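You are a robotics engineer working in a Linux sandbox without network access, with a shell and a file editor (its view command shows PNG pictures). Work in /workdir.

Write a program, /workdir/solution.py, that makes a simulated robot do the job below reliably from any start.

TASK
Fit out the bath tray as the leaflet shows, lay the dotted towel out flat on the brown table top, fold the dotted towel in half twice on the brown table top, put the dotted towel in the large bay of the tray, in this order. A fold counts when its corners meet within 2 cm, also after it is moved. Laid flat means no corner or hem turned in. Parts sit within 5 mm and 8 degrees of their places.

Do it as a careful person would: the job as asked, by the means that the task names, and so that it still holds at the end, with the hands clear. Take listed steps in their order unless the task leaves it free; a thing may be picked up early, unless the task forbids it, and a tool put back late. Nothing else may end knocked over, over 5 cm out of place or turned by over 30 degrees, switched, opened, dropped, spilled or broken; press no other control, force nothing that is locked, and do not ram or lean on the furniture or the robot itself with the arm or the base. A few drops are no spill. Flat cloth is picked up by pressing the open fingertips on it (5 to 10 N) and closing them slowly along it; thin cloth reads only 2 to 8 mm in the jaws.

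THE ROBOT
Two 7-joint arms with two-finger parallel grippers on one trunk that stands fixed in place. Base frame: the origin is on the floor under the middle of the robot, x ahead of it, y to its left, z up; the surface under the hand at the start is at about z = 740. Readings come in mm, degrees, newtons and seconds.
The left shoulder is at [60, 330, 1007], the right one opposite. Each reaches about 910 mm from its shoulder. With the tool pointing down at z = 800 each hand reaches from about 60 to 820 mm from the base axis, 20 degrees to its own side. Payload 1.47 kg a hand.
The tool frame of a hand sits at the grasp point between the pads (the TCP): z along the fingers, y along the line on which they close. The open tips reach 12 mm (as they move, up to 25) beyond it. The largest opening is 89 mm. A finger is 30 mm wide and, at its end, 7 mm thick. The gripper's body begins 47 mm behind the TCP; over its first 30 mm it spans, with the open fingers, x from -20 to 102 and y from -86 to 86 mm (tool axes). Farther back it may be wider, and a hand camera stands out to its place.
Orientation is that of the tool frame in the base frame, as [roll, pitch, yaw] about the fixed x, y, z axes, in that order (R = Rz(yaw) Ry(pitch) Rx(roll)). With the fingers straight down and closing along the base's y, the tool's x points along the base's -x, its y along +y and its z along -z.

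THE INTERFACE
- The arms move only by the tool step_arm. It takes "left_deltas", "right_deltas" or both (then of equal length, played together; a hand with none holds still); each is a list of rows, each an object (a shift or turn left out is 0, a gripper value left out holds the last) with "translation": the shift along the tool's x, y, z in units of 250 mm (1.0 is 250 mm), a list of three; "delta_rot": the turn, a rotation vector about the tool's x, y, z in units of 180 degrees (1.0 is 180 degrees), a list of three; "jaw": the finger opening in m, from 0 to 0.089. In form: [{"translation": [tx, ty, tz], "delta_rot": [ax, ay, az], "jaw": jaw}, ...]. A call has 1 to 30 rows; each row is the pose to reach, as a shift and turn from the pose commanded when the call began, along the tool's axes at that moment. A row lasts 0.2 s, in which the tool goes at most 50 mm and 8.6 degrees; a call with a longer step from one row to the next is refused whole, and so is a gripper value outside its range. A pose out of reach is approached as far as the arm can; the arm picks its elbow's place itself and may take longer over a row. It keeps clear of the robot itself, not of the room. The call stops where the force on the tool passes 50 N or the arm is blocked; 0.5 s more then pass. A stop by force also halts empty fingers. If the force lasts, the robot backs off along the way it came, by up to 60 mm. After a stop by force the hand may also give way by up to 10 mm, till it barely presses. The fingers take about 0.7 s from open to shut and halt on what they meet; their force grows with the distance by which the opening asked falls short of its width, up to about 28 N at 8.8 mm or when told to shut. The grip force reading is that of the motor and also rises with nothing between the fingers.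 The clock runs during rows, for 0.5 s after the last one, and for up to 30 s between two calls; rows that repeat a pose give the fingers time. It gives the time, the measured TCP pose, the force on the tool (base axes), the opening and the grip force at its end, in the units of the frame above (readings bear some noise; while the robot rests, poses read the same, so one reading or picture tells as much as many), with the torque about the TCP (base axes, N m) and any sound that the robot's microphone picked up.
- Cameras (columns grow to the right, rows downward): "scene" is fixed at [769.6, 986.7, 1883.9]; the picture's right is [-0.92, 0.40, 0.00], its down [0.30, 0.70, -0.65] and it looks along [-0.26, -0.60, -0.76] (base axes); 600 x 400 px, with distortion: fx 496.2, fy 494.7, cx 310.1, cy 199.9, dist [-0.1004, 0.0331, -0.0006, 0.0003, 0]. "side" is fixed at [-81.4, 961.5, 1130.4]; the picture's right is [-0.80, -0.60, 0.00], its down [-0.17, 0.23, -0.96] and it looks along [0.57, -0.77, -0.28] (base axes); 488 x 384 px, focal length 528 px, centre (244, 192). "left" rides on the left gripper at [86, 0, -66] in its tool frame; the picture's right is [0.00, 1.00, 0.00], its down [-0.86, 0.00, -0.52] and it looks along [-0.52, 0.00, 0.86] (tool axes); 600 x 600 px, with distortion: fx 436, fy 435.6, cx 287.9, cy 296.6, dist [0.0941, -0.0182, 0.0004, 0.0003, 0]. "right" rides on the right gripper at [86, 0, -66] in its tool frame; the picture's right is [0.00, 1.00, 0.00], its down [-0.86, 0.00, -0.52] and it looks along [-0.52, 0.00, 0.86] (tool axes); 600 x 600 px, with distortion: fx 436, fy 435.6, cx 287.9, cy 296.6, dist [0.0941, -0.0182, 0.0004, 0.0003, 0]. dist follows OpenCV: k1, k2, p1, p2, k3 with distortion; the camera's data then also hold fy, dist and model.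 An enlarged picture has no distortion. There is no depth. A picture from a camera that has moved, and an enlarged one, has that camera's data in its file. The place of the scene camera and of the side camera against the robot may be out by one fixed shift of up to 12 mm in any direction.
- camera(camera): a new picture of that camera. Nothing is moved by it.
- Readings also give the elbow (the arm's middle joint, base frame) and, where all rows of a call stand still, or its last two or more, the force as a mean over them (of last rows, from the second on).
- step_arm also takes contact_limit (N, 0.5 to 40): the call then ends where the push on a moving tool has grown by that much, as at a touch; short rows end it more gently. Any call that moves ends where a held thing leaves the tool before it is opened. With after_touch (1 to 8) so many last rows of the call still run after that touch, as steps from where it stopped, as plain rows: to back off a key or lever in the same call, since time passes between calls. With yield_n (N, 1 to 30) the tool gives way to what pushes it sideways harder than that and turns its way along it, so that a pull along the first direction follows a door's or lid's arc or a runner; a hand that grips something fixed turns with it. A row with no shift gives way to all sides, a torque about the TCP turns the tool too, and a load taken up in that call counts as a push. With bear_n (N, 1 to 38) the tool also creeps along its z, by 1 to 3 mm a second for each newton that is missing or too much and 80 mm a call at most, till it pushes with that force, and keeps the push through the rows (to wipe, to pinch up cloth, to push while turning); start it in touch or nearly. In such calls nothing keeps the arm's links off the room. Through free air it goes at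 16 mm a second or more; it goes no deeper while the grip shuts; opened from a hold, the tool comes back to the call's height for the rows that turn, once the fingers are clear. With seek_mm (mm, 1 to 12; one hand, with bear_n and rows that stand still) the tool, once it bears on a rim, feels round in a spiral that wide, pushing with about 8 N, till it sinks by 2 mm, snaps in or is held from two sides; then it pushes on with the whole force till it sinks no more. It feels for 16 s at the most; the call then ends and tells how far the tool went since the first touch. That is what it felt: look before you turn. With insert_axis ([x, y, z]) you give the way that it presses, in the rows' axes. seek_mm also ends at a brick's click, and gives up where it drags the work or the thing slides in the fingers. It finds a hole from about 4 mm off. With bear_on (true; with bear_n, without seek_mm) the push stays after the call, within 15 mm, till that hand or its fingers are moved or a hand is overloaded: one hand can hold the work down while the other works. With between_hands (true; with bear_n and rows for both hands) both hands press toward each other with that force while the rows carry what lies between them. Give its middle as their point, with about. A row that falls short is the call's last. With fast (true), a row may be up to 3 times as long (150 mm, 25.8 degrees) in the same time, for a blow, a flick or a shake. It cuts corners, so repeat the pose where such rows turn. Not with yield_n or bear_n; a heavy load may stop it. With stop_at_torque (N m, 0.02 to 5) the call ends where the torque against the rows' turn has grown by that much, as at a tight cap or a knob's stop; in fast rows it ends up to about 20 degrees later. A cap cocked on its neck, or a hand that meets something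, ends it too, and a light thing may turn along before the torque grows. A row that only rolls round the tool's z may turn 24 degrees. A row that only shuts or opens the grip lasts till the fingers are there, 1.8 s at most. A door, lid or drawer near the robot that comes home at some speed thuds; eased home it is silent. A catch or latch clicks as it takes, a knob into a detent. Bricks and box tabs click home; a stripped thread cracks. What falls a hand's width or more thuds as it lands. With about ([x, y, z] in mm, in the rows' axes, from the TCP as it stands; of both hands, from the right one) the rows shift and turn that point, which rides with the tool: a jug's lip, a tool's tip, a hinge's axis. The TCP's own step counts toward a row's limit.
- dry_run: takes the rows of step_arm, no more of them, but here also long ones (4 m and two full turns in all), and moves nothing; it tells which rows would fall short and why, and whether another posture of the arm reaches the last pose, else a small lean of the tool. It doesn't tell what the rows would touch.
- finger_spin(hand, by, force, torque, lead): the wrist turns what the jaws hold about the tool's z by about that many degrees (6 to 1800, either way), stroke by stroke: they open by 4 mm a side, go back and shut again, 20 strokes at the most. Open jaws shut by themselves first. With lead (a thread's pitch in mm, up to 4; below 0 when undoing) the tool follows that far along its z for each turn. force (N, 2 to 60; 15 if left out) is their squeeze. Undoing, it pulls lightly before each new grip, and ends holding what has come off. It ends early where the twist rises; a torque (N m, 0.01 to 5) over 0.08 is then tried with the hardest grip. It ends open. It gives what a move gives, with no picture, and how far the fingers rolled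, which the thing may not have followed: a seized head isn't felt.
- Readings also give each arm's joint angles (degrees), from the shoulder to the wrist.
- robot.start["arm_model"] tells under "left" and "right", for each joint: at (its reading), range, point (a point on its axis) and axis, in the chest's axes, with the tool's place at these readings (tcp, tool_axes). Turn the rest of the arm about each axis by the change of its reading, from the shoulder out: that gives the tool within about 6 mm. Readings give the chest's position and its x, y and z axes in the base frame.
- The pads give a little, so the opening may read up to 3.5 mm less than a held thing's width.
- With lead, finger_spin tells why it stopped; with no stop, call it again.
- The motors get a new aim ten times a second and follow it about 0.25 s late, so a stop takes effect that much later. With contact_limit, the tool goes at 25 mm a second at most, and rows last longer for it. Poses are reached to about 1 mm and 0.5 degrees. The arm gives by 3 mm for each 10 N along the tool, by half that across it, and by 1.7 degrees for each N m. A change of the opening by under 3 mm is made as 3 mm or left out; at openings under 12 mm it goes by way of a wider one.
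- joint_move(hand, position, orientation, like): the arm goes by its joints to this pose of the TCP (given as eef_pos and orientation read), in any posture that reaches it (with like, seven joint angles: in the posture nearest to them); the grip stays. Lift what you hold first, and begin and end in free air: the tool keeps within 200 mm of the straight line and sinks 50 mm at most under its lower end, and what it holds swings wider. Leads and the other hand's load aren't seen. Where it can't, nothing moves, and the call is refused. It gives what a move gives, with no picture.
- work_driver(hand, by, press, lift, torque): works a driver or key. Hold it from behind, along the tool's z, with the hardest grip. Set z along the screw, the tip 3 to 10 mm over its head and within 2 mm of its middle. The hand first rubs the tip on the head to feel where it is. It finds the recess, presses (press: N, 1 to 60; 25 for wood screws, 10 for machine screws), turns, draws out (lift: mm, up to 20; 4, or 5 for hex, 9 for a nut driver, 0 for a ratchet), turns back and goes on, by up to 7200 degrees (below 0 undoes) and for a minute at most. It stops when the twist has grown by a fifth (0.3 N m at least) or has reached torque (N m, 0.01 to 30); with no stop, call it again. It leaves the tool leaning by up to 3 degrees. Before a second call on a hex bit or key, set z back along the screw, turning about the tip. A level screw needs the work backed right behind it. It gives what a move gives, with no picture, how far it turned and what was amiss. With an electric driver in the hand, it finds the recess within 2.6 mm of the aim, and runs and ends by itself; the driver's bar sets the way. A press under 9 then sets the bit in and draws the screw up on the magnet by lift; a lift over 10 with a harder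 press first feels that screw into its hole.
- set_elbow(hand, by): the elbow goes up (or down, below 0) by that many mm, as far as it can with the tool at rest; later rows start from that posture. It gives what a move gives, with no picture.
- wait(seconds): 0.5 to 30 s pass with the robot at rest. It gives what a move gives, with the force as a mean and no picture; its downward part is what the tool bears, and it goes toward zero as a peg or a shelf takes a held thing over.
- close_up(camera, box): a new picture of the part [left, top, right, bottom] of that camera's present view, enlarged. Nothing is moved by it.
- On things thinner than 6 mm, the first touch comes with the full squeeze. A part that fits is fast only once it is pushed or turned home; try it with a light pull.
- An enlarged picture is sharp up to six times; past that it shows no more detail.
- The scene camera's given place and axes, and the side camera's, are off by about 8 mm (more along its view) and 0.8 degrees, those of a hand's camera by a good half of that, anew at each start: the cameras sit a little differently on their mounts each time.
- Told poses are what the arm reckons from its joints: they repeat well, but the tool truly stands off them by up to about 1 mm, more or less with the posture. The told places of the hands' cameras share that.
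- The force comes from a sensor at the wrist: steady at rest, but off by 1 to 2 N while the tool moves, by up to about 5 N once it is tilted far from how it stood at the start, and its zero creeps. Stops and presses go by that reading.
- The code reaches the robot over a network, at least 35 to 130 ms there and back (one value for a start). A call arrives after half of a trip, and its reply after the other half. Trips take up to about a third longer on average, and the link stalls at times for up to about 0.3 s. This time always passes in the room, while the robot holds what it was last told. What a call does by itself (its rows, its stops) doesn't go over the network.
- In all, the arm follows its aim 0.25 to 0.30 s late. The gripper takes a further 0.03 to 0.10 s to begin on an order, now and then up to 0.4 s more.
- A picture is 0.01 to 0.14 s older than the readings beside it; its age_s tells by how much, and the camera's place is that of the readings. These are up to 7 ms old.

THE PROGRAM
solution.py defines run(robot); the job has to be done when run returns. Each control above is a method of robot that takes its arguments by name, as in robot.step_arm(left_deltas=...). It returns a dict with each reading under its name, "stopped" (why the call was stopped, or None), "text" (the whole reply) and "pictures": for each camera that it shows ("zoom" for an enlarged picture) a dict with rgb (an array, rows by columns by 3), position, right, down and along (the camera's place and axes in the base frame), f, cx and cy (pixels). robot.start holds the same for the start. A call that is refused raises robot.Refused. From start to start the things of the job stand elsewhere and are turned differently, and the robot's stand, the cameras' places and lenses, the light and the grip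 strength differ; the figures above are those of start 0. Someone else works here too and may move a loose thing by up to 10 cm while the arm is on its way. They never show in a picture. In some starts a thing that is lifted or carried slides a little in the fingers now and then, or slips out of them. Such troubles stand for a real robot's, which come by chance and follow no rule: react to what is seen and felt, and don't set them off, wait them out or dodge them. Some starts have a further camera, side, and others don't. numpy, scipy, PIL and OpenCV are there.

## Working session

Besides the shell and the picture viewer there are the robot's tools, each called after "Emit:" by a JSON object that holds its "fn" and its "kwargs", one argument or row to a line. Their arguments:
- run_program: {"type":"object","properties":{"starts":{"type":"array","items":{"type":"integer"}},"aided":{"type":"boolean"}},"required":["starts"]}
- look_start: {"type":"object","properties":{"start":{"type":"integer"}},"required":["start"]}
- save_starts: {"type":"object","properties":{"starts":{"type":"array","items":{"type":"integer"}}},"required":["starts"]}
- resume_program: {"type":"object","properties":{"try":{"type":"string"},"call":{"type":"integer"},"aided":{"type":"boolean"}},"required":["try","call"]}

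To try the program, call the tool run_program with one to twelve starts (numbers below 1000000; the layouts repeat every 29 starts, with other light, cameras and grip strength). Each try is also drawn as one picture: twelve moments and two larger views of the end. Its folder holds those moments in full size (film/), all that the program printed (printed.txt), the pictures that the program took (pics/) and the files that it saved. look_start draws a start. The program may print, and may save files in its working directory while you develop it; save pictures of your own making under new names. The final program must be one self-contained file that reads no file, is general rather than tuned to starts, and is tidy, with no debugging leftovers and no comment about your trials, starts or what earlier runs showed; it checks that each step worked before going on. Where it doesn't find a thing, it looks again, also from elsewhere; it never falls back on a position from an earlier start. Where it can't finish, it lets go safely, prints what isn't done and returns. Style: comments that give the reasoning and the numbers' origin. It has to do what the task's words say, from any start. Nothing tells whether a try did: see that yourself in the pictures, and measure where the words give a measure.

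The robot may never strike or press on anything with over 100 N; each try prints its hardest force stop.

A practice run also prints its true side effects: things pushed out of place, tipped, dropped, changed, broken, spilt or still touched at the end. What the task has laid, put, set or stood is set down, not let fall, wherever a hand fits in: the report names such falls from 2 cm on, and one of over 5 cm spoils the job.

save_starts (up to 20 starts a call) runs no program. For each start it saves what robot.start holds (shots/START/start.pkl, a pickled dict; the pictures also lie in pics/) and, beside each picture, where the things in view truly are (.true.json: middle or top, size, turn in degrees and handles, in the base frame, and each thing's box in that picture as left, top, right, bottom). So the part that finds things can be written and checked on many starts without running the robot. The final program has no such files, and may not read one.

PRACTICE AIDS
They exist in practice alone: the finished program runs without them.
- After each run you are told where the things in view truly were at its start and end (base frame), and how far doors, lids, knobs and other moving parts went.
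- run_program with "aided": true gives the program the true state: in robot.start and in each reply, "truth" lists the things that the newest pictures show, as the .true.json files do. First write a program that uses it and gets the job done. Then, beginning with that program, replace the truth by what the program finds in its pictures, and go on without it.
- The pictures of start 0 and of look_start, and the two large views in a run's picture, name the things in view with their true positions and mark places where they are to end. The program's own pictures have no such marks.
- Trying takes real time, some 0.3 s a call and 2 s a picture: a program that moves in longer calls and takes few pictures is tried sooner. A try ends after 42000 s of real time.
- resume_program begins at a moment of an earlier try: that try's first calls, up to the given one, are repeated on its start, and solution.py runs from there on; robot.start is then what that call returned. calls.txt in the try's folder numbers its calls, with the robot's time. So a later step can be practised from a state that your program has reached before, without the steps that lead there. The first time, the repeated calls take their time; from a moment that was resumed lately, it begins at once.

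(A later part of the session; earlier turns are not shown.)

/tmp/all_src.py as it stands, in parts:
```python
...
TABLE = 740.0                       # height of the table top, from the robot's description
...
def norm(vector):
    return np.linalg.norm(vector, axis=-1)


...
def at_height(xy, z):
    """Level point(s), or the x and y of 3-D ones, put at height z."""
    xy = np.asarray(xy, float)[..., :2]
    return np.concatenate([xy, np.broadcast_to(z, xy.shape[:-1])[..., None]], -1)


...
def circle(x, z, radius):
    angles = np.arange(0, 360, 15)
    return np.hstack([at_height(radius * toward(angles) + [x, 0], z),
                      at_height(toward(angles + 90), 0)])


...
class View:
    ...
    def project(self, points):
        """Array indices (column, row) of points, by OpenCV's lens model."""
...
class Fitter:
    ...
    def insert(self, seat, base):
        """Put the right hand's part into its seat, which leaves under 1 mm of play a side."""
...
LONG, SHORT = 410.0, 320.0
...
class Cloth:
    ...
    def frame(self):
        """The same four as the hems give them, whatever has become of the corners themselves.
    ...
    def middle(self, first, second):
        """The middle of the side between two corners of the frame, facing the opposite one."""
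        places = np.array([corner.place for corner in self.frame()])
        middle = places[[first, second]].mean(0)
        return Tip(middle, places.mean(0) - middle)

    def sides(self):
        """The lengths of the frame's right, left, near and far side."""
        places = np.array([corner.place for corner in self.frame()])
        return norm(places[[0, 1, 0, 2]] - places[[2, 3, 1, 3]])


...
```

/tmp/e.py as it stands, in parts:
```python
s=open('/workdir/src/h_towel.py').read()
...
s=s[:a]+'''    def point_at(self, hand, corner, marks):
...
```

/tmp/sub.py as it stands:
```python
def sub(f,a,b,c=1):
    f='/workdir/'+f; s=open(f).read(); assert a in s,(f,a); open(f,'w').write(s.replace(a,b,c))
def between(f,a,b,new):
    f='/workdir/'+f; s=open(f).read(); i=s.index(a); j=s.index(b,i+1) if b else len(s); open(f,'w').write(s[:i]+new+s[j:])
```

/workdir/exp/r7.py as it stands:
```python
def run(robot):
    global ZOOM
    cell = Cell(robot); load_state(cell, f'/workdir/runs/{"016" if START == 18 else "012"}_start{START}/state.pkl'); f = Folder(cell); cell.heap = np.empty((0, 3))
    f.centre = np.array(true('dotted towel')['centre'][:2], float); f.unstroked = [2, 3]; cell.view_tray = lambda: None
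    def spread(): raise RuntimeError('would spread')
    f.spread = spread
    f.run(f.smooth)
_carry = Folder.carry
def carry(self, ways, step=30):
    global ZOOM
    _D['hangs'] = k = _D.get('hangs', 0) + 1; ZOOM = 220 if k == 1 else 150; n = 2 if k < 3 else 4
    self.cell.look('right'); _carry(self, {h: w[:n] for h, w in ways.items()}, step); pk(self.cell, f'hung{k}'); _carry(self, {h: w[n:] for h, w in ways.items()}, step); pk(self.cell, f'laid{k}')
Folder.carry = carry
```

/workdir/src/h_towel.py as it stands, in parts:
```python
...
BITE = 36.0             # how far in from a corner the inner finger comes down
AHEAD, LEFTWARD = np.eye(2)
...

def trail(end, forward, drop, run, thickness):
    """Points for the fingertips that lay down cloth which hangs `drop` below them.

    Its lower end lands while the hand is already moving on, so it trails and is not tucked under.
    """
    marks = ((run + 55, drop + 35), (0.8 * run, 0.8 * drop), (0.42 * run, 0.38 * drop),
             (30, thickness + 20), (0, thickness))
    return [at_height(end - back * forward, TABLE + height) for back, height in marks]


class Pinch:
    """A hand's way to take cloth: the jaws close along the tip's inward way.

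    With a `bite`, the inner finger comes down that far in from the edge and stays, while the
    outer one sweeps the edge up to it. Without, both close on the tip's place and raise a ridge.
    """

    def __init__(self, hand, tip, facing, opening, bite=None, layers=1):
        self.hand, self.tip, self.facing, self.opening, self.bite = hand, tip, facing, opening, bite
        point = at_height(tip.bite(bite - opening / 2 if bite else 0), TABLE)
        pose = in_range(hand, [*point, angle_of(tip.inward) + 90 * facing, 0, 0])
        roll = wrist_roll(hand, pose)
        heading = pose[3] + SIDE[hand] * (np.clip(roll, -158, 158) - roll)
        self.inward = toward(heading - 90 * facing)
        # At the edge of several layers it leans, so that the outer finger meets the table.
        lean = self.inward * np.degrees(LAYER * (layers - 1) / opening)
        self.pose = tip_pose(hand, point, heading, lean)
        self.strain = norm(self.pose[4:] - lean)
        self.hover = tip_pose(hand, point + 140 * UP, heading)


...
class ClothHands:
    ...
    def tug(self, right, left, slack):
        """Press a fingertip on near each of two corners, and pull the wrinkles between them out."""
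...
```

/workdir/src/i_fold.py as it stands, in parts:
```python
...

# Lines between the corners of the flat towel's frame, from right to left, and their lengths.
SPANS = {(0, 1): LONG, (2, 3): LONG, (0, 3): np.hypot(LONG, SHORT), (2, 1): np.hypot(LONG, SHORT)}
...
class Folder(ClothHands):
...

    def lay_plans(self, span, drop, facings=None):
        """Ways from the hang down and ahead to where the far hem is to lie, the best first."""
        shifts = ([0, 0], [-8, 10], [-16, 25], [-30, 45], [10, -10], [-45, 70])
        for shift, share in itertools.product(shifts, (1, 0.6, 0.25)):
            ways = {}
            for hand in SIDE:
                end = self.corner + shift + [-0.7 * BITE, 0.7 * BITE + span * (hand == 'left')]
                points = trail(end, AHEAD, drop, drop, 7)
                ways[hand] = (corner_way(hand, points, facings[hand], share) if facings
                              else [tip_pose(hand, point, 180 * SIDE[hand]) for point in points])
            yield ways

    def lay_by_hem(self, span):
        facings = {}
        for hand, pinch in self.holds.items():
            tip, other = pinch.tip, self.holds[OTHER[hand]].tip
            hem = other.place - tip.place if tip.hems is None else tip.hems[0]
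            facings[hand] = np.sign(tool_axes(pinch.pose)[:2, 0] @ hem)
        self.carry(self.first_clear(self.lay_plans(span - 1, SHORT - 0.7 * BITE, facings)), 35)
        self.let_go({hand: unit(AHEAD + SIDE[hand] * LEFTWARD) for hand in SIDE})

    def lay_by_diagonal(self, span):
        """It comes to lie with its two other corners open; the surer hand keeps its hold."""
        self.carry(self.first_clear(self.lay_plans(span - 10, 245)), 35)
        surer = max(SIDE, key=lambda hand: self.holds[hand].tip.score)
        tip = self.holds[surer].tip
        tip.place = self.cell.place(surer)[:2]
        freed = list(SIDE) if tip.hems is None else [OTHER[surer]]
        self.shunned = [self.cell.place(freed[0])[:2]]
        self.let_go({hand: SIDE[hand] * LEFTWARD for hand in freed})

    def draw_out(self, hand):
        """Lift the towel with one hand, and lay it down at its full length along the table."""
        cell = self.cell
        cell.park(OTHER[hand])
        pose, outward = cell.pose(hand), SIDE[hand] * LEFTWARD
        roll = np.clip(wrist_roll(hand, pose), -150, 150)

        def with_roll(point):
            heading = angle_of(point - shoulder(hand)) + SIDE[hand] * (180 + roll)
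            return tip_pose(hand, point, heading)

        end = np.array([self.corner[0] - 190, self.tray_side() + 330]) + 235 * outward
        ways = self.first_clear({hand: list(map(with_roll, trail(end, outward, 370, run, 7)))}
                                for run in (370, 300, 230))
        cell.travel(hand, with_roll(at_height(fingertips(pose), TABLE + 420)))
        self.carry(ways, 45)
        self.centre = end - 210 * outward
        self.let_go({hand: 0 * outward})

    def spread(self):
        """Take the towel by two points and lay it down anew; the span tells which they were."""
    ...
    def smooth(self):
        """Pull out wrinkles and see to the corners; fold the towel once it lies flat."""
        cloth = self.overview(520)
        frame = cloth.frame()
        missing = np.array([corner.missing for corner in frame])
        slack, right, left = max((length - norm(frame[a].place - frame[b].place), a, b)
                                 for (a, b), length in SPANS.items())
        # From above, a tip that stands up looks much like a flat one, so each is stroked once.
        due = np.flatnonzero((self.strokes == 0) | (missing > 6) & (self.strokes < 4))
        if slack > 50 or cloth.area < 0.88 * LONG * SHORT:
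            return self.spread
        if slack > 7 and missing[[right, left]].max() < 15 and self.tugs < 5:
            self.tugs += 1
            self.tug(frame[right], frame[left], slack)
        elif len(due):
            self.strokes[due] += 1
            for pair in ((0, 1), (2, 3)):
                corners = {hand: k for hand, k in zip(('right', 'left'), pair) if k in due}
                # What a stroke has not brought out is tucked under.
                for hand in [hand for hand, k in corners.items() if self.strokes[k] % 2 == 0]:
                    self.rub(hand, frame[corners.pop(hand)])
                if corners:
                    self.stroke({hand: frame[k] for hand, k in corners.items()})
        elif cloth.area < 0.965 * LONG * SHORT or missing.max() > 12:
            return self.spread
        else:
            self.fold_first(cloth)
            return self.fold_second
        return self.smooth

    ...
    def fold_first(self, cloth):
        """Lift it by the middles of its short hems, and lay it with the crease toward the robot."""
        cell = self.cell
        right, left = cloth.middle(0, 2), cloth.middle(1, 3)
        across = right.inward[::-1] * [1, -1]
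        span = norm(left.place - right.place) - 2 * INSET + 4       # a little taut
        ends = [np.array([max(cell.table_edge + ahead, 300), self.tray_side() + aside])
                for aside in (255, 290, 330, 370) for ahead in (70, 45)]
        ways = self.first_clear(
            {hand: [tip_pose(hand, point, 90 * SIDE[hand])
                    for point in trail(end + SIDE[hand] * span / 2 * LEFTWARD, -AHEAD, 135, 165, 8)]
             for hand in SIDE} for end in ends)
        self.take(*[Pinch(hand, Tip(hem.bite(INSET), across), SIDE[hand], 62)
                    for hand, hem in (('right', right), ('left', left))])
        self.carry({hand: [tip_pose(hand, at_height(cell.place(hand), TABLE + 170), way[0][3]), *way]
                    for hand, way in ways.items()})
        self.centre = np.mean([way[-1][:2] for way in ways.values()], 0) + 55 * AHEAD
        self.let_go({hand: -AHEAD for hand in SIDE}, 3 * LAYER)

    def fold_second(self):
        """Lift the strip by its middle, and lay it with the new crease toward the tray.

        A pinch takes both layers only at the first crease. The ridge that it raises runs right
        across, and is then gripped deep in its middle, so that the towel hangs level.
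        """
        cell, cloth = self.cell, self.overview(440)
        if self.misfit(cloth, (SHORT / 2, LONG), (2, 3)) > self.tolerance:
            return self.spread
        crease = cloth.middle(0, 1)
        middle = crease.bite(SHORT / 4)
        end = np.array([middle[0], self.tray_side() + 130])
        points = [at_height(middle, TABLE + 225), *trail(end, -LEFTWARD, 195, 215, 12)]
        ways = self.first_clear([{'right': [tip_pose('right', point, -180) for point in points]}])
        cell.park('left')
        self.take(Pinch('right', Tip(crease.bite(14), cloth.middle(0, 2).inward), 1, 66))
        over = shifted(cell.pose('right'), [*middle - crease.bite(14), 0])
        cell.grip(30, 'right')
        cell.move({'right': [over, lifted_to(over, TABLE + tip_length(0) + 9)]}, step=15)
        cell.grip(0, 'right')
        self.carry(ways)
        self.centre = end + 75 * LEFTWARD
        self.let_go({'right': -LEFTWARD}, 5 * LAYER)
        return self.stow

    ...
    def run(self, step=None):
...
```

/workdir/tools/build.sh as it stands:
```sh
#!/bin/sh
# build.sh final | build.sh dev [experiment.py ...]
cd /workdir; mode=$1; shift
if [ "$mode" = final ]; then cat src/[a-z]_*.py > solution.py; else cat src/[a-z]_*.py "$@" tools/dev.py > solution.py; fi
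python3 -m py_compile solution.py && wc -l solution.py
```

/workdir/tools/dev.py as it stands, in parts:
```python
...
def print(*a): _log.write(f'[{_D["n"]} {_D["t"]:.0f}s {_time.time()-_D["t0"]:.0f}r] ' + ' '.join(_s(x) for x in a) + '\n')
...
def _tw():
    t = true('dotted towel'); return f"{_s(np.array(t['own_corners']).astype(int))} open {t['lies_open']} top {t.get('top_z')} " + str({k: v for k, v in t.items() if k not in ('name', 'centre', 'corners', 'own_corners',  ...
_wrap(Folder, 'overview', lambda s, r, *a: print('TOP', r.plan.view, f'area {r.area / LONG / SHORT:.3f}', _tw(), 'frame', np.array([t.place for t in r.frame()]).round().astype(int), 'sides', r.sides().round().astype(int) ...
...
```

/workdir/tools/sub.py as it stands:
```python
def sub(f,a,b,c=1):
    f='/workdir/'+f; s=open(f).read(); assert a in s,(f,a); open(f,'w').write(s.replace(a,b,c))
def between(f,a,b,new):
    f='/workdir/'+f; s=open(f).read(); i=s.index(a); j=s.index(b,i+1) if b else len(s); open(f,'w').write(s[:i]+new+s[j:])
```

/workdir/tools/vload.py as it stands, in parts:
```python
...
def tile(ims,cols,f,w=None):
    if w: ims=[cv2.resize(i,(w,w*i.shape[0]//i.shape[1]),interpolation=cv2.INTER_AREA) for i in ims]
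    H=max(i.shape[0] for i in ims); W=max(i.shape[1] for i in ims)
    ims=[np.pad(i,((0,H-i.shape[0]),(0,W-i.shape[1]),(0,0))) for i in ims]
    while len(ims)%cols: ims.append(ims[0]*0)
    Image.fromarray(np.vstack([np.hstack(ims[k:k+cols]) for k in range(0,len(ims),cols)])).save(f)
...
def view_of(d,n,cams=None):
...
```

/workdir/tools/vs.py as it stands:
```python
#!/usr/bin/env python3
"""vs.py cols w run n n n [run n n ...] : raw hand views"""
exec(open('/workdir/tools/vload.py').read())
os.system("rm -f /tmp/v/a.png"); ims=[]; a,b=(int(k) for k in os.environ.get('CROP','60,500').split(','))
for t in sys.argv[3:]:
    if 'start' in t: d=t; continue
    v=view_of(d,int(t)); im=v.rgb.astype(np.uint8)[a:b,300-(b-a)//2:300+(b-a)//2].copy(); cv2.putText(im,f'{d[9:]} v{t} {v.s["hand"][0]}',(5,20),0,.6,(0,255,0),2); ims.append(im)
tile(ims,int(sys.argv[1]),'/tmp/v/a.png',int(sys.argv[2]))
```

```bash
cd /workdir; cut -c1-250 runs/022_start18/log.txt | sed 's/ g[0-9]* q\[[^]]*\]//g; s/tips.*//' | head -60; ls runs/022_start18/views;  CROP=0,600 python3 tools/vs.py 2 600 022_start18 0 1 2
```

```text
[0 0s 2r] ROOM [699.0,-92.0] [34.0,65.0]
[0 0s 2r] > smooth
[1 217s 6r]   . step_ l1 [438.2,129.0,1158.3,179.9,21.3,0.1] F[0.5,-0.3,-0.7] w88.8
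[2 217s 7r]   look left view0
[2 217s 8r] TOP view0 area 0.957 [[361,-79,741],[678,-59,741],[682,322,751],[382,309,750]] open 0.94 top 758.0  frame [[361,-77],[397,332],[683,-66],[684,318]] sides [322,287,411,384] blunt [1,5,7,0] 
[2 217s 8r] > tug <pt 683,-66 a135 s1.00 f1.0> <pt 397,332 a-45 s1.00 f1.0> 30.4
[3 224s 21r]   . step_ r19 [655.5,-38.0,826.0,-135.1,0.0,0.1] F[0.2,-0.3,0.0] w0.0
[4 227s 28r]   . step_ l9 [423.9,304.9,824.5,224.8,-0.2,0.1] F[0.5,-0.4,-0.2] w0.0
[5 229s 32r]   . step_ l1 [423.7,304.6,784.7,224.9,-0.0,0.0] F[0.7,-0.7,-0.1] w0.0 r1 [656.8,-38.4,785.4,-135.1,0.0,0.1] F[-0.1,-0.1,-0.1] w0.0
[6 231s 40r]   . step_ r8 [656.4,-38.5,765.9,-135.1,0.0,0.1] F[0.5,0.0,1.2] w0.0
[6 231s 40r]   . stopped: stopped in row 8 (right hand): the force on the tool changed by as much as was asked; the 
[7 233s 54r]   . step_ l8 [424.4,305.1,765.8,224.9,-0.0,0.0] F[0.8,-0.7,1.1] w0.0
[7 233s 54r]   . stopped: stopped in row 8 (left hand): the force on the tool changed by as much as was asked; the c
[8 237s 81r]   . step_ l11 [414.1,318.9,781.8,224.9,-0.0,0.0] F[0.9,-0.7,-0.2] w0.0 r11 [665.5,-52.6,780.5,-135.0,-0.0,0.1] F[0.0,-0.2,0.2] w0.0
[9 239s 98r]   . step_ l2 [424.3,304.0,853.8,224.9,-0.0,0.0] F[0.6,-0.7,-0.2] w0.0 r2 [656.2,-39.3,854.1,-135.0,-0.0,0.1] F[0.2,-0.1,0.0] w0.0
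[9 239s 98r] > smooth
[10 243s 107r]   . step_ r14 [365.1,-541.4,1022.5,-196.0,0.1,-0.4] F[0.1,0.0,0.0] w88.8
[11 246s 113r]   . step_ l9 [440.5,130.5,1160.1,180.4,21.0,0.1] F[0.7,-0.7,-0.1] w88.8
[12 246s 115r]   look left view1
[12 246s 116r] TOP view1 area 0.945 [[372,-65,741],[683,-62,741],[674,331,748],[377,315,741]] open 0.93 top 759.0  frame [[373,-63],[390,343],[688,-69],[673,327]] sides [316,284,406,397] blunt [1,1,9,0] 
[12 246s 116r] > tug <pt 373,-63 a47 s1.00 f1.0> <pt 673,327 a-133 s1.00 f1.0> 27.4
[13 251s 128r]   . step_ r13 [397.1,-36.1,826.8,-222.8,-0.0,0.1] F[0.0,0.1,0.0] w0.0
[14 255s 138r]   . step_ l10 [647.3,297.7,825.6,137.0,0.2,-0.3] F[0.7,-0.6,-0.2] w0.0
[15 256s 142r]   . step_ l1 [647.3,299.7,784.4,137.0,-0.1,0.1] F[0.3,-0.7,0.0] w0.0 r1 [398.1,-34.0,783.8,-222.8,-0.0,0.1] F[0.3,0.1,0.0] w0.0
[16 259s 153r]   . step_ r8 [398.1,-34.9,766.0,-222.8,-0.0,0.1] F[0.5,0.1,0.6] w0.0
[16 259s 153r]   . stopped: stopped in row 8 (right hand): the force on the tool changed by as much as was asked; the 
[17 261s 174r]   . step_ l8 [647.8,299.3,766.2,137.0,-0.1,0.1] F[0.6,-1.0,1.0] w0.0
[17 261s 174r]   . stopped: stopped in row 8 (left hand): the force on the tool changed by as much as was asked; the c
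[18 264s 203r]   . step_ l11 [655.3,312.3,780.3,137.0,0.2,-0.3] F[0.9,-0.2,0.0] w0.0 r11 [389.1,-47.5,781.9,-222.8,-0.0,0.1] F[0.0,0.0,-0.4] w0.0
[19 266s 207r]   . step_ l2 [647.1,298.8,854.5,137.4,0.1,0.1] F[1.3,-0.1,-0.2] w0.0 r2 [397.7,-35.1,854.6,-222.8,-0.0,0.1] F[0.2,-0.1,0.0] w0.0
[19 266s 207r] > smooth
[20 269s 214r]   . step_ r12 [362.3,-541.3,1022.3,-299.2,-0.1,-0.2] F[0.3,0.3,0.1] w88.8
[21 271s 219r]   . step_ l9 [441.1,136.3,1160.2,179.8,21.0,0.1] F[1.0,-0.8,-0.1] w88.8
[22 271s 221r]   look left view2
[22 271s 221r] TOP view2 area 0.995 [[364,-78,741],[683,-62,741],[681,343,747],[376,311,743]] open 0.99 top 758.0  frame [[364,-76],[391,337],[686,-68],[680,340]] sides [322,289,414,408] blunt [0,2,6,0] 
[22 271s 221r] > tug <pt 686,-68 a136 s1.00 f1.0> <pt 391,337 a-44 s1.00 f1.0> 19.2
[23 277s 240r]   . step_ r19 [659.6,-42.2,825.6,-314.2,0.1,0.2] F[0.0,0.2,-0.4] w0.0
[24 280s 248r]   . step_ l9 [417.7,311.3,824.6,226.2,-0.3,0.3] F[1.1,-0.4,-0.7] w0.0
[25 282s 253r]   . step_ l1 [418.8,310.4,784.4,226.1,0.1,0.0] F[0.9,-0.4,-0.3] w0.0 r1 [659.5,-41.0,786.2,-314.2,0.1,0.1] F[0.1,-0.1,-0.1] w0.0
[26 284s 265r]   . step_ r8 [658.4,-41.9,766.0,-313.7,0.1,0.1] F[0.4,0.1,1.0] w0.0
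[26 284s 265r]   . stopped: stopped in row 8 (right hand): the force on the tool changed by as much as was asked; the 
[27 286s 280r]   . step_ l8 [418.5,310.1,766.1,226.1,0.1,0.0] F[1.0,-0.2,0.6] w0.0
[27 286s 280r]   . stopped: stopped in row 8 (left hand): the force on the tool changed by as much as was asked; the c
[28 289s 302r]   . step_ l10 [411.4,319.4,782.1,226.0,-0.3,-0.0] F[1.1,-0.6,-0.2] w0.0 r10 [663.8,-51.2,780.6,-314.2,-0.0,0.0] F[0.2,0.1,-0.2] w0.0
[29 290s 312r]   . step_ l2 [417.9,310.5,854.5,226.0,0.4,-0.1] F[1.0,-0.2,-0.1] w0.0 r2 [658.5,-42.4,854.5,-314.2,0.1,0.1] F[0.1,-0.1,0.3] w0.0
[29 290s 312r] > smooth
[30 294s 327r]   . step_ r14 [366.3,-543.4,1020.1,-334.7,-0.2,-0.1] F[0.5,0.1,-0.5] w88.8
[31 296s 332r]   . step_ l9 [441.1,132.6,1159.3,179.7,20.8,0.2] F[1.0,-0.3,0.1] w88.8
[32 296s 333r]   look left view3
[32 296s 334r] TOP view3 area 0.789 [[391,-78,741],[698,-81,741],[692,259,747],[419,283,761]] open 0.78 top 783.0  frame [[392,-76],[402,299],[714,-99],[690,256]] sides [323,291,376,355] blunt [1,17,24,1] 
[32 296s 334r] Traceback (most recent call last):
  File "solution.py", line 2214, in run
    try: _run(robot)
         ~~~~^^^^^^^
  File "solution.py", line 2126, in run
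    f.run(f.smooth)
    ~~~~~^^^^^^^^^^
  File "solution.py", line 2022, in run
    following = step()
  File "solution.py", line 2124, in spread
0.pkl
1.pkl
2.pkl
3.pkl
```

View /tmp/v/a.png

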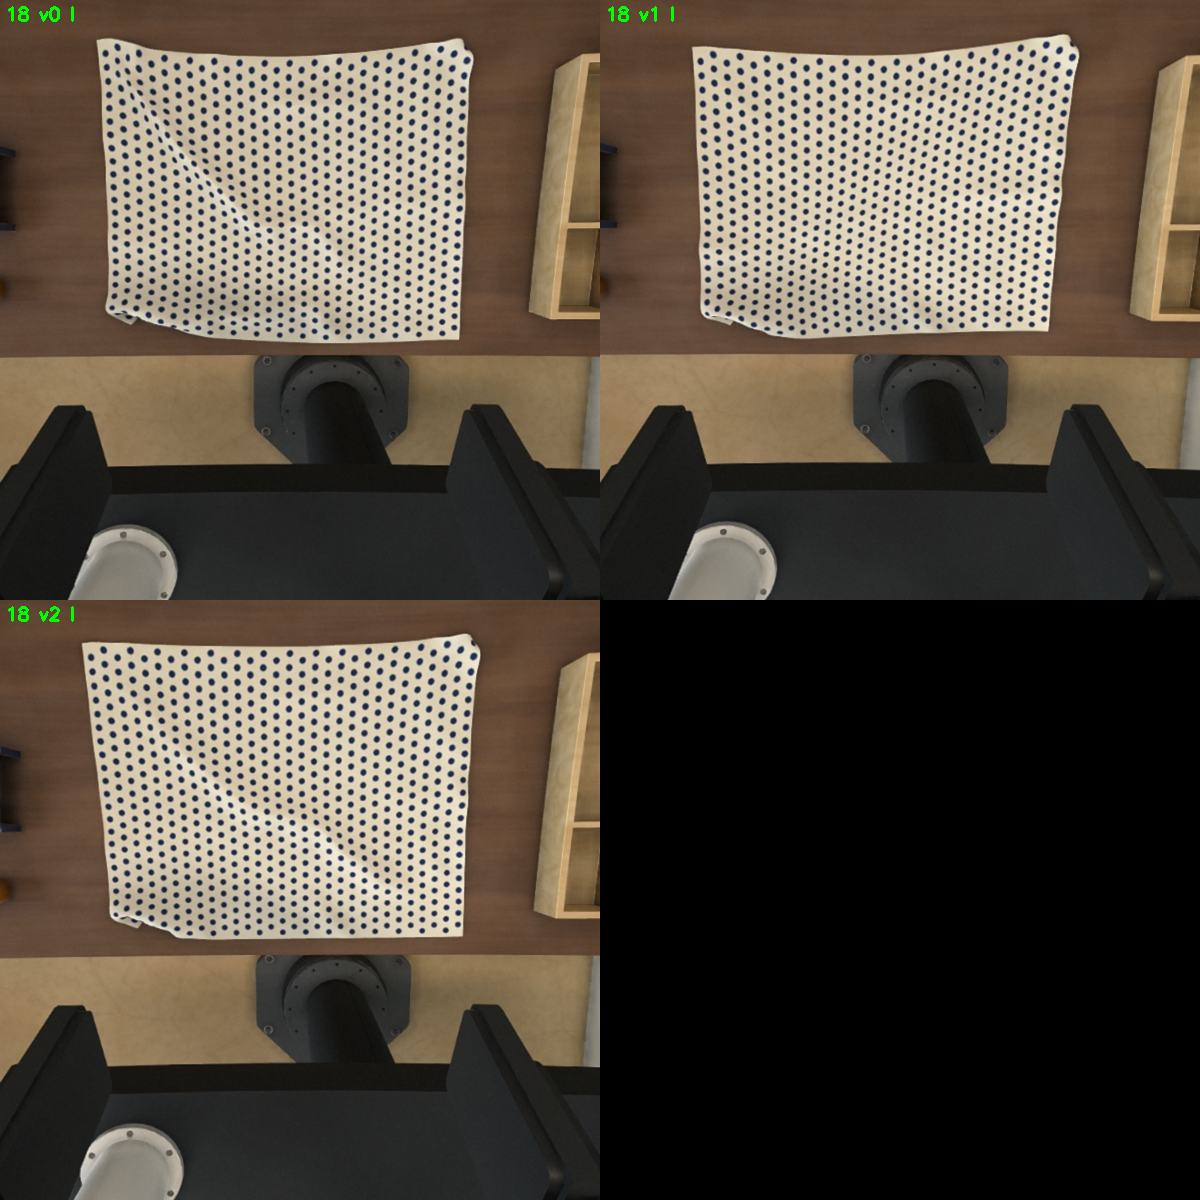

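```bash
cd /workdir; CROP=0,600 python3 tools/vs.py 1 600 022_start18 3
```

```text
(no output)
```

View /tmp/v/a.png

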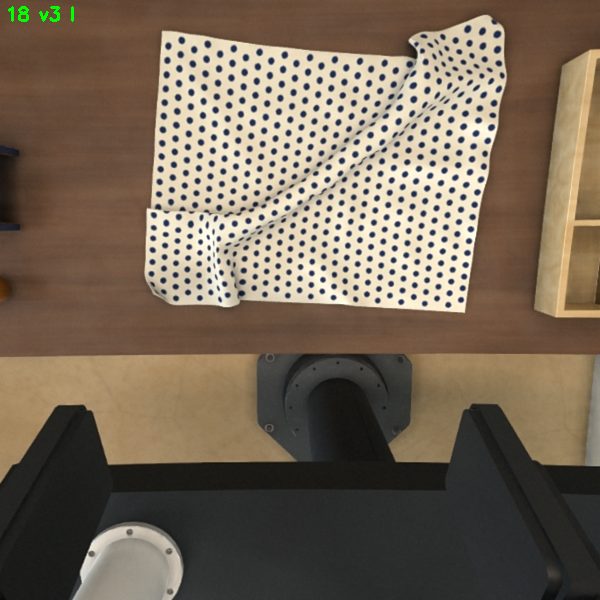

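```bash
cd /workdir; python3 - <<'E'
import sys; sys.path.insert(0,'tools')
from sub import *
between('src/i_fold.py',"# Lines between the corners","INSET =","")
sub('src/i_fold.py','''        slack, right, left = max((length - norm(frame[a].place - frame[b].place), a, b)
                                 for (a, b), length in SPANS.items())
''','''        slacks = [SHORT, SHORT, LONG, LONG] - cloth.sides()
        ends = slice(0, 2) if slacks[2] > slacks[3] else slice(2, 4)
''')
sub('src/i_fold.py','''        if slack > 50 or cloth.area < 0.88 * LONG * SHORT:
            return self.spread
        if slack > 7 and missing[[right, left]].max() < 15 and self.tugs < 5:
            self.tugs += 1
            self.tug(frame[right], frame[left], slack)
''','''        if any(slacks > [18, 18, 50, 50]) or cloth.area < 0.88 * LONG * SHORT:
            return self.spread
        if slacks[2:].max() > 8 and missing[ends].max() < 15 and self.tugs < 4:
            self.tugs += 1
            self.tug(*frame[ends], slacks[2:].max())
''')
sub('src/i_fold.py',"                points = trail(end, AHEAD, drop, drop, 7)\n",
"""                # Dragging draws the near hem out; the hands keep 260 from the robot's middle.
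                points = trail(end, AHEAD, drop, min(drag, end[0] - drop - 285), 7)
""")
sub('src/i_fold.py',"def lay_plans(self, span, drop, facings=None)","def lay_plans(self, span, drop, drag, facings=None)")
sub('src/i_fold.py',"SHORT - 0.7 * BITE, facings)","SHORT - 0.7 * BITE, 100, facings)")
sub('src/i_fold.py',"self.lay_plans(span - 10, 245)","self.lay_plans(span - 10, 245, 30)")
between('src/h_towel.py',"def trail(","class Pinch",'''def trail(end, forward, drop, drag, thickness):
    """Points for the fingertips that lay down cloth which hangs `drop` below them.

    Its lower end lands while the hand is already moving on, so it trails and is not tucked under.
    """
    marks = ((drop + drag + 25, drop + 35), (0.8 * drop + 0.9 * drag, 0.8 * drop),
             (0.42 * drop + 0.6 * drag, 0.38 * drop), (30 + 0.2 * drag, thickness + 20),
             (0, thickness))
    return [at_height(end - back * forward, TABLE + height) for back, height in marks]


''')
sub('src/i_fold.py',"-AHEAD, 135, 165, 8)","-AHEAD, 135, 45, 8)")
sub('src/i_fold.py',"-LEFTWARD, 195, 215, 12)","-LEFTWARD, 195, 35, 12)")
sub('exp/r7.py',"""    def spread(): raise RuntimeError('would spread')
    f.spread = spread
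    f.run(f.smooth)""","    f.run()")
sub('exp/r7.py',"ZOOM = 220 if k == 1 else 150; n = 2 if k < 3 else 4","ZOOM = 250 if len(ways) == 2 else 150; n = 4 if len(ways['right' if 'right' in ways else 'left']) > 7 else 2")
E
grep -n "trail(" src/*; cat exp/r6.py | cut -c1-260 | head -40
```

```text
src/h_towel.py:31:def trail(end, forward, drop, drag, thickness):
src/i_fold.py:129:                points = trail(end, AHEAD, drop, min(drag, end[0] - drop - 285), 7)
src/i_fold.py:165:        ways = self.first_clear({hand: list(map(with_roll, trail(end, outward, 370, run, 7)))}
src/i_fold.py:239:                    for point in trail(end + SIDE[hand] * span / 2 * LEFTWARD, -AHEAD, 135, 45, 8)]
src/i_fold.py:260:        points = [at_height(middle, TABLE + 225), *trail(end, -LEFTWARD, 195, 35, 12)]
def run(robot):
    global ZOOM
    cell, f = resumed(robot, '016' if START == 18 else '012')
    f.aim = lambda pinch, leeway: (cell.travel(pinch.hand, pinch.hover, OPEN), pinch)[1]
    F = f.overview(520).frame(); print('PEEK frame', F)
    pin_stroke(cell, 'right', F[2], F[1].bite(90))
    F = f.overview(520).frame(); print('PEEK frame', F); P = np.array([t.place for t in F])
    R, L = P[0::2].mean(0), P[1::2].mean(0)
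    ly = unit(L - R); ax = ly[::-1] * [1, -1]; span = norm(L - R) - 20
    f.take(Pinch('right', Tip(R + 10 * ly, ax), -1, 31, ridge=True), Pinch('left', Tip(L - 10 * ly, ax), 1, 31, ridge=True)); cell.look('right')
    yc = max(0, cell.things[TRAY].centre[1] + 143 + 260); ways = {}
    for h in SIDE:
        ways[h] = [lifted_to(cell.pose(h), TABLE + 200)] + trail(h, np.array([cell.table_edge + 70, yc + SIDE[h] * (span + 5) / 2]), -AHEAD, 130, 90 * SIDE[h])
    f.carry({h: w[:2] for h, w in ways.items()}, 25); pk(cell, 'hung1'); cell.look('right'); f.carry({h: w[2:4] for h, w in ways.items()}, 30); cell.look('right');  f.carry({h: w[4:] for h, w in ways.items()}, 30); cell.look('right'); cell.look('left'); peek(c
    f.let_go({h: -AHEAD for h in SIDE}, 3); f.centre = np.array([cell.table_edge + 120, yc]); f.folds = 1
    P = np.array([t.place for t in f.overview(480).frame()]); print('PEEK frame', P); cell.park('left'); pk(cell, 'half')
    ZOOM = 150
    ly = unit(P[1::2].mean(0) - P.mean(0)); ax = ly[::-1] * [1, -1]; Z = P[:2].mean(0)
    f.take(Pinch('right', Tip(Z + 14 * ax, ly), 1, 33, ridge=True)); cell.look('right'); pk(cell, 'ridge')
    p = cell.pose('right'); cell.grip(30, 'right'); p = shifted(p, [*ax * 66, 0]); cell.move({'right': [p, lifted_to(p, TABLE + 25 + 9)]}, step=15); cell.look('right'); cell.grip(0, 'right'); cell.look('right'); pk(cell, 'clamp')
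    w = [lifted_to(cell.pose('right'), TABLE + 220)] + trail('right', P.mean(0) + [0, -100], -LEFTWARD, 160, -180, thick=12)
    f.carry({'right': w[:2]}, 25); pk(cell, 'hung2'); f.carry({'right': w[2:]}, 30); peek(cell, 'laid2')
    f.let_go({'right': -LEFTWARD}, 5, 30); f.centre = P.mean(0) + [0, -40]; f.folds = 2
    P = np.array([t.place for t in f.overview(340).frame()]); print('PEEK frame', P); cell.park('left'); pk(cell, 'quarter')
    N, Fa = P[:2].mean(0), P[2:].mean(0)
    f.take(Pinch('right', Tip(N, Fa - N), -1, 56, 4)); cell.look('right')
    tray = cell.things[TRAY]; floor = tray.world(BAY_FLOOR); h = cell.pose('right')[3]
    way = [tip_pose('right', at_height(N + [d, 0], TABLE + z), h) for d, z in ((80, 70), (120, 140), (120, 260))]
    way += [tip_pose('right', floor + tray.axes @ [0, y, z], wrap(tray.yaw) - 180) for y, z in ((-130, 250), (-135, 130), (-80, 110), (-20, 55), (10, 28), (28, 14))]
    f.carry({'right': way[:4]}, 30); pk(cell, 'hung3'); f.carry({'right': way[4:]}, 25); peek(cell, 'laid3'); cell.look('right')
    f.let_go({'right': tray.axes[:2, 1]}, 8)
    cell.look_at('right', floor, 330, 180, 10); pk(cell, 'stowed')
```

```bash
cd /workdir; python3 - <<'E'
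import sys; sys.path.insert(0,'tools')
from sub import *
sub('src/i_fold.py',"370, run, 7)","370, drag, 7)")
sub('src/i_fold.py',"for run in (370, 300, 230)","for drag in (20, -50, -110)")
E
sh tools/build.sh dev exp/r.py exp/r7.py
```

```text
2214 solution.py
```

Emit:
{"fn": "resume_program", "kwargs": {
  "try": "012_start18",
  "call": 109,
  "aided": true
}}

```text
start 18: the program ran to its end; ended at 639 s after 227 calls; force stops 0; side effects: none; picture: runs/023_start18/film.png
truly, at the start (base frame, mm): bottle stand middle [439.0, 316.0, 765.0], turned -89.0 degrees; small shampoo bottle middle [423.0, 465.0, 785.0], turned 150.0 degrees; small conditioner bottle middle [429.0, 242.0, 785.0], turned 57.0 degrees; small body wash bottle middle [496.0, 414.0, 785.0], turned 30.0 degrees; blue soap dish middle [663.0, 318.0, 765.0], turned 67.0 degrees; yuzu soap middle [728.0, 462.0, 753.0], turned -159.0 degrees; dotted towel middle [564.0, 29.0, 760.0], its own corners [[571.0, 30.0, 741.0], [669.0, -25.0, 746.0], [464.0, 15.0, 760.0], [398.0, 48.0, 741.0]], 23% lying open; brown table top top [690.0, 0.0, 740.0], turned -90.0 degrees; large bay of the tray top [525.0, -330.0, 746.0], turned -90.0 degrees; cypress bath tray middle [525.0, -300.0, 761.0], turned -90.0 degrees
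truly, at the end (base frame, mm): bottle stand middle [626.0, 592.0, 765.0], turned -60.0 degrees; small shampoo bottle middle [423.0, 465.0, 785.0], turned 150.0 degrees; small conditioner bottle middle [405.0, 593.0, 785.0], turned 114.0 degrees; small body wash bottle middle [485.0, 593.0, 785.0], turned 51.0 degrees; blue soap dish middle [535.0, 452.0, 765.0], turned 83.0 degrees; yuzu soap middle [725.0, 472.0, 753.0], turned -158.0 degrees; dotted towel middle [540.0, 107.0, 741.0], its own corners [[383.0, -102.0, 741.0], [689.0, -73.0, 741.0], [698.0, 311.0, 745.0], [393.0, 292.0, 751.0]], 97% lying open; brown table top top [690.0, 0.0, 740.0], turned -90.0 degrees; large bay of the tray top [525.0, -330.0, 746.0], turned -90.0 degrees; leaflet middle [882.0, -51.0, 873.0], turned -90.0 degrees; cypress bath tray middle [525.0, -300.0, 761.0], turned -90.0 degrees
EXC
```

```bash
cd /workdir; grep -E 'TOP|PINCHED|Trace|Error|Trying|> (tug|stroke|rub|fold|stow|take)|STRETCH|Trouble' runs/023_start18/log.txt | sed 's/tips.*//; s/ s1.00 f1.0//g; s/frame .* sides/sides/' | cut -c1-200
```

```text
[2 217s 10r] TOP view0 area 0.955 [[361,-79,741],[678,-59,741],[682,322,751],[382,309,750]] open 0.94 top 758.0  sides [322,287,410,384] blunt [1,5,7,0] 
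[2 217s 10r] > take left:[<pt 387,326 a-30 s0.13 f1.0>,-1] 46 right:[<C- 360,-80 a47>,1] 46
[12 237s 83r] PINCHED {left:3.9,right:2.0}
[24 243s 134r] STRETCHED 349.2 {left:2.8,right:2.0}
[41 266s 253r] TOP view6 area 0.998 [[696,-90,750],[386,-53,751],[432,350,741],[734,292,741]] open 0.98 top 763.0  sides [320,309,408,405] blunt [5,1,4,15] 
[41 266s 253r] > stroke {right:<pt 378,-59 a38>,left:<pt 430,346 a-52>}
[46 279s 286r] > stroke {right:<pt 695,-97 a128>,left:<pt 737,305 a-142>}
[54 300s 342r] TOP view7 area 1.009 [[698,-91,750],[381,-56,749],[430,350,741],[733,292,741]] open 1.0 top 761.0  sides [320,319,407,411] blunt [0,1,2,16] 
[54 300s 342r] > rub left <pt 746,311 a-142>
[60 313s 387r] TOP view8 area 1.009 [[698,-91,750],[381,-56,749],[430,350,741],[729,295,741]] open 1.0 top 750.0  sides [320,317,408,409] blunt [0,1,2,15] 
[60 313s 387r] > stroke {left:<pt 744,309 a-142>}
[66 326s 423r] TOP view9 area 1.012 [[698,-91,750],[381,-56,749],[430,350,741],[732,298,741]] open 1.0 top 750.0  sides [320,320,408,411] blunt [0,1,3,15] 
[66 326s 423r] > rub left <pt 748,311 a-142>
[72 338s 458r] TOP view10 area 1.010 [[698,-91,750],[381,-56,749],[430,350,741],[730,296,741]] open 1.0 top 750.0  sides [320,317,408,410] blunt [0,1,3,14] 
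[74 340s 465r] TOP view11 area 1.010 [[698,-91,750],[381,-56,749],[430,350,741],[730,296,741]] open 1.0 top 750.0  sides [320,317,408,410] blunt [0,1,3,15] 
[74 340s 465r] > take left:[<C+ 429,348 a-52>,-1] 46 right:[<C- 378,-60 a38>,1] 46
[84 360s 533r] PINCHED {left:2.0,right:2.5}
[96 366s 593r] STRETCHED 338.0 {left:2.0,right:2.0}
[111 388s 703r] TOP view16 area 1.002 [[386,-105,741],[696,-86,742],[702,300,752],[402,290,752]] open 0.99 top 752.0  sides [311,315,410,400] blunt [2,11,10,2] 
[111 388s 703r] > tug <pt 697,-99 a135> <pt 704,301 a-135> 10.1
[121 416s 789r] TOP view17 area 1.002 [[387,-104,741],[696,-85,742],[706,305,749],[402,289,752]] open 0.99 top 752.0  sides [309,318,410,406] blunt [2,12,11,2] 
[121 416s 789r] > stroke {right:<pt 386,-106 a45>,left:<pt 390,304 a-45>}
[127 434s 886r] > stroke {right:<pt 695,-102 a135>,left:<pt 707,305 a-135>}
[135 454s 976r] TOP view18 area 1.006 [[387,-105,741],[699,-88,741],[707,306,748],[401,291,751]] open 1.0 top 751.0  sides [312,319,411,406] blunt [2,10,11,1] 
[135 454s 976r] > rub left <pt 390,304 a-45>
[139 462s 1009r] > rub right <pt 699,-102 a135>
[146 480s 1056r] TOP view19 area 0.995 [[387,-105,741],[697,-85,741],[707,306,748],[407,280,751]] open 0.99 top 753.0  sides [311,307,405,401] blunt [2,7,10,1] 
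[146 480s 1056r] > tug <pt 697,-96 a135> <pt 707,305 a-135> 9.4
[156 507s 1139r] TOP view20 area 0.996 [[388,-105,741],[698,-86,742],[708,308,747],[407,280,751]] open 0.98 top 753.0  sides [310,307,405,406] blunt [2,7,11,1] 
[156 507s 1139r] > stroke {left:<pt 401,299 a-45>}
[160 516s 1164r] > stroke {right:<pt 697,-99 a135>}
[167 534s 1214r] TOP view21 area 1.007 [[388,-105,741],[702,-87,741],[708,308,747],[400,288,751]] open 1.0 top 752.0  sides [313,319,409,406] blunt [2,10,9,1] 
[167 534s 1214r] > rub left <pt 389,304 a-45>
[171 542s 1242r] > rub right <pt 700,-100 a135>
[178 559s 1290r] TOP view22 area 0.997 [[388,-105,741],[703,-88,745],[708,308,747],[409,272,750]] open 0.99 top 760.0  sides [314,297,400,407] blunt [2,7,8,1] 
[180 561s 1296r] TOP view23 area 0.996 [[388,-105,741],[703,-88,745],[708,308,747],[409,272,750]] open 0.99 top 760.0  sides [314,298,399,407] blunt [2,8,8,1] 
[180 561s 1296r] > take left:[<C- 708,306 a-135>,-1] 46 right:[<pt 701,-90 a148 s0.12 f1.0>,1] 46
[190 583s 1368r] PINCHED {left:2.0,right:2.0}
[202 591s 1438r] STRETCHED 351.1 {left:2.0,right:2.0}
[217 612s 1572r] TOP view28 area 0.992 [[383,-101,741],[689,-73,741],[696,309,745],[396,291,751]] open 0.97 top 751.0  sides [320,317,410,398] blunt [2,10,16,6] 
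[217 612s 1572r] > stroke {right:<pt 382,-102 a45>,left:<pt 384,307 a-45>}
[222 627s 1615r] > stroke {right:<pt 702,-92 a135>,left:<pt 701,306 a-135>}
[227 639s 1647r] Traceback (most recent call last):
    raise Trouble('the towel is not done')
<run_path>.Trouble: the towel is not done
```

```bash
cd /workdir; cat > tools/cc.py <<'E'
#!/usr/bin/env python3
"""cc.py w run n n n [run n ...]: per view one row: whole towel + crops of its four own corners"""
exec(open('/workdir/tools/vload.py').read())
W=int(sys.argv[1]); ims=[]
for t in sys.argv[2:]:
    if 'start' in t: d=t; continue
    v=view_of(d,int(t)); rgb=v.rgb.astype(np.uint8); C=np.array(v.raw['dotted towel']['own_corners'],float); P=v.project(C)
    m=v.project(np.array([v.raw['dotted towel']['centre']],float))[0]
    im=cv2.resize(cv2.getRectSubPix(rgb,(460,460),tuple(map(float,m))),(W,W),interpolation=cv2.INTER_AREA); cv2.putText(im,f'{d[9:]} v{t}',(3,14),0,.5,(0,255,0),1); ims.append(im)
    for k,p in enumerate(P):
        im=cv2.resize(cv2.getRectSubPix(rgb,(80,80),tuple(map(float,p))),(W,W),interpolation=cv2.INTER_CUBIC); cv2.circle(im,(W//2,W//2),2,(255,0,0),-1); cv2.putText(im,f'c{k} z{C[k,2]-740:.0f}',(3,14),0,.5,(0,255,0),1); ims.append(im)
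tile(ims,5,'/tmp/v/a.png')
E
python3 tools/cc.py 220 023_start18 6 10 16 18 28
```

```text
(no output)
```

View /tmp/v/a.png

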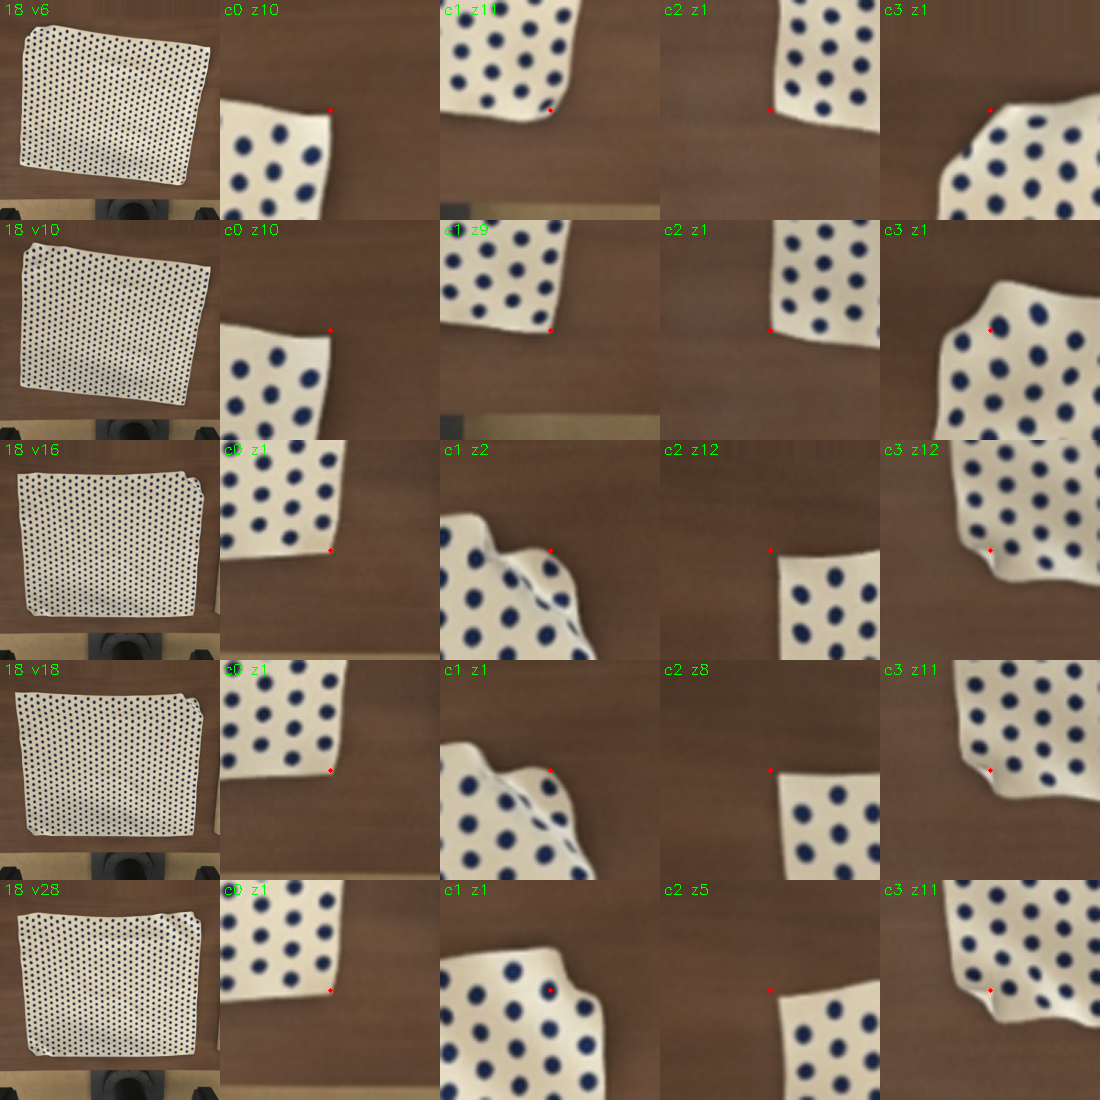

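```bash
cd /workdir
python3 - <<'E'
exec(open('/workdir/tools/vload.py').read())
ims=[]
for n in range(1,29):
    v=view_of('023_start18',n)
    if v.s['w']<10: print(n,v.s['n'],v.s['hand'],v.s['w']); im=v.rgb.astype(np.uint8)[100:400,150:450].copy(); cv2.putText(im,str(n),(3,14),0,.5,(0,255,0),1); ims.append(im)
tile(ims,3,'/tmp/v/a.png',380)
E
grep PEEK runs/023_start18/log.txt | cut -c1-150; grep -B3 "PEEK laid" runs/023_start18/log.txt | grep step_ | sed 's/ g[0-9]* q\[[^]]*\]//g' | cut -c1-220
```

```text
3 13 right 2.0
4 25 right 2.0
14 85 right 2.5
15 97 right 2.0
26 191 right 2.0
27 203 right 2.0
[18 239s 104r] PEEK hung1 [[400,-49,954],[548,-58,741],[544,338,747],[413,286,967]] open 0.49 top 972.0 
[23 241s 125r] PEEK laid1 [[438,-56,1060],[435,-61,780],[515,299,797],[427,283,1070]] open 0.16 top 1075.0 
[30 248s 178r] PEEK hung2 [[354,-66,984],[331,-65,691],[376,299,741],[354,277,1000]] open 0.15 top 1005.0 
[35 252s 215r] PEEK laid2 [[676,-63,747],[386,-53,751],[432,350,741],[685,271,761]] open 0.91 top 773.0 
[90 362s 559r] PEEK hung3 [[569,-78,746],[420,-37,964],[448,309,955],[584,308,741]] open 0.55 top 967.0 
[95 365s 584r] PEEK laid3 [[536,-39,781],[441,-56,1069],[441,282,1059],[436,290,789]] open 0.17 top 1072.0 
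[102 372s 639r] PEEK hung4 [[346,-102,689],[353,-74,990],[353,271,982],[329,289,699]] open 0.15 top 1008.0 
[107 376s 670r] PEEK laid4 [[386,-105,741],[673,-67,755],[674,268,746],[401,289,752]] open 0.96 top 758.0 
[196 586s 1397r] PEEK hung5 [[452,-103,741],[613,-61,959],[615,284,965],[488,284,751]] open 0.55 top 970.0 
[201 589s 1427r] PEEK laid5 [[383,-94,798],[444,-57,1066],[433,283,1071],[424,284,765]] open 0.2 top 1077.0 
[208 596s 1501r] PEEK hung6 [[344,-110,697],[354,-65,991],[352,295,988],[331,280,699]] open 0.13 top 1006.0 
[213 600s 1544r] PEEK laid6 [[383,-101,741],[678,-63,753],[668,290,757],[396,291,751]] open 0.95 top 764.0 
[19 241s 118r]   . step_ l6 [439.8,282.2,1083.0,180.0,-0.2,-0.1] F[0.5,-1.3,-0.5] w3.6 r6 [439.0,-55.6,1084.0,-180.0,0.1,0.1] F[0.2,0.7,-0.2] w2.0
[31 252s 208r]   . step_ l13 [675.6,281.1,774.4,315.0,0.6,0.1] F[0.2,-0.5,2.9] w2.8 r13 [674.4,-66.0,771.9,-314.7,-0.0,0.0] F[0.0,0.2,0.1] w2.0
[91 365s 576r]   . step_ l6 [438.7,281.5,1083.6,179.8,0.1,-0.3] F[0.1,-3.1,-0.5] w2.0 r6 [439.4,-56.0,1084.5,-180.0,0.0,0.2] F[-0.1,3.1,-0.1] w2.0
[103 376s 664r]   . step_ l13 [673.9,269.4,771.7,314.9,0.1,0.1] F[0.4,0.1,-0.1] w2.0 r13 [673.0,-67.3,771.0,-315.3,-0.1,0.2] F[0.2,0.6,1.4] w2.5
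[197 589s 1419r]   . step_ l7 [439.7,283.4,1085.1,179.6,0.0,0.1] F[0.4,-0.4,-0.5] w2.0 r7 [438.7,-56.3,1085.9,-180.2,-0.0,-0.1] F[0.4,0.0,0.1] w2.0
[209 600s 1535r]   . step_ l13 [674.4,284.5,770.9,135.1,-0.1,-0.1] F[0.1,-0.2,0.6] w2.0 r13 [674.6,-65.6,771.7,-135.0,0.2,0.4] F[0.2,0.1,0.2] w2.0
```

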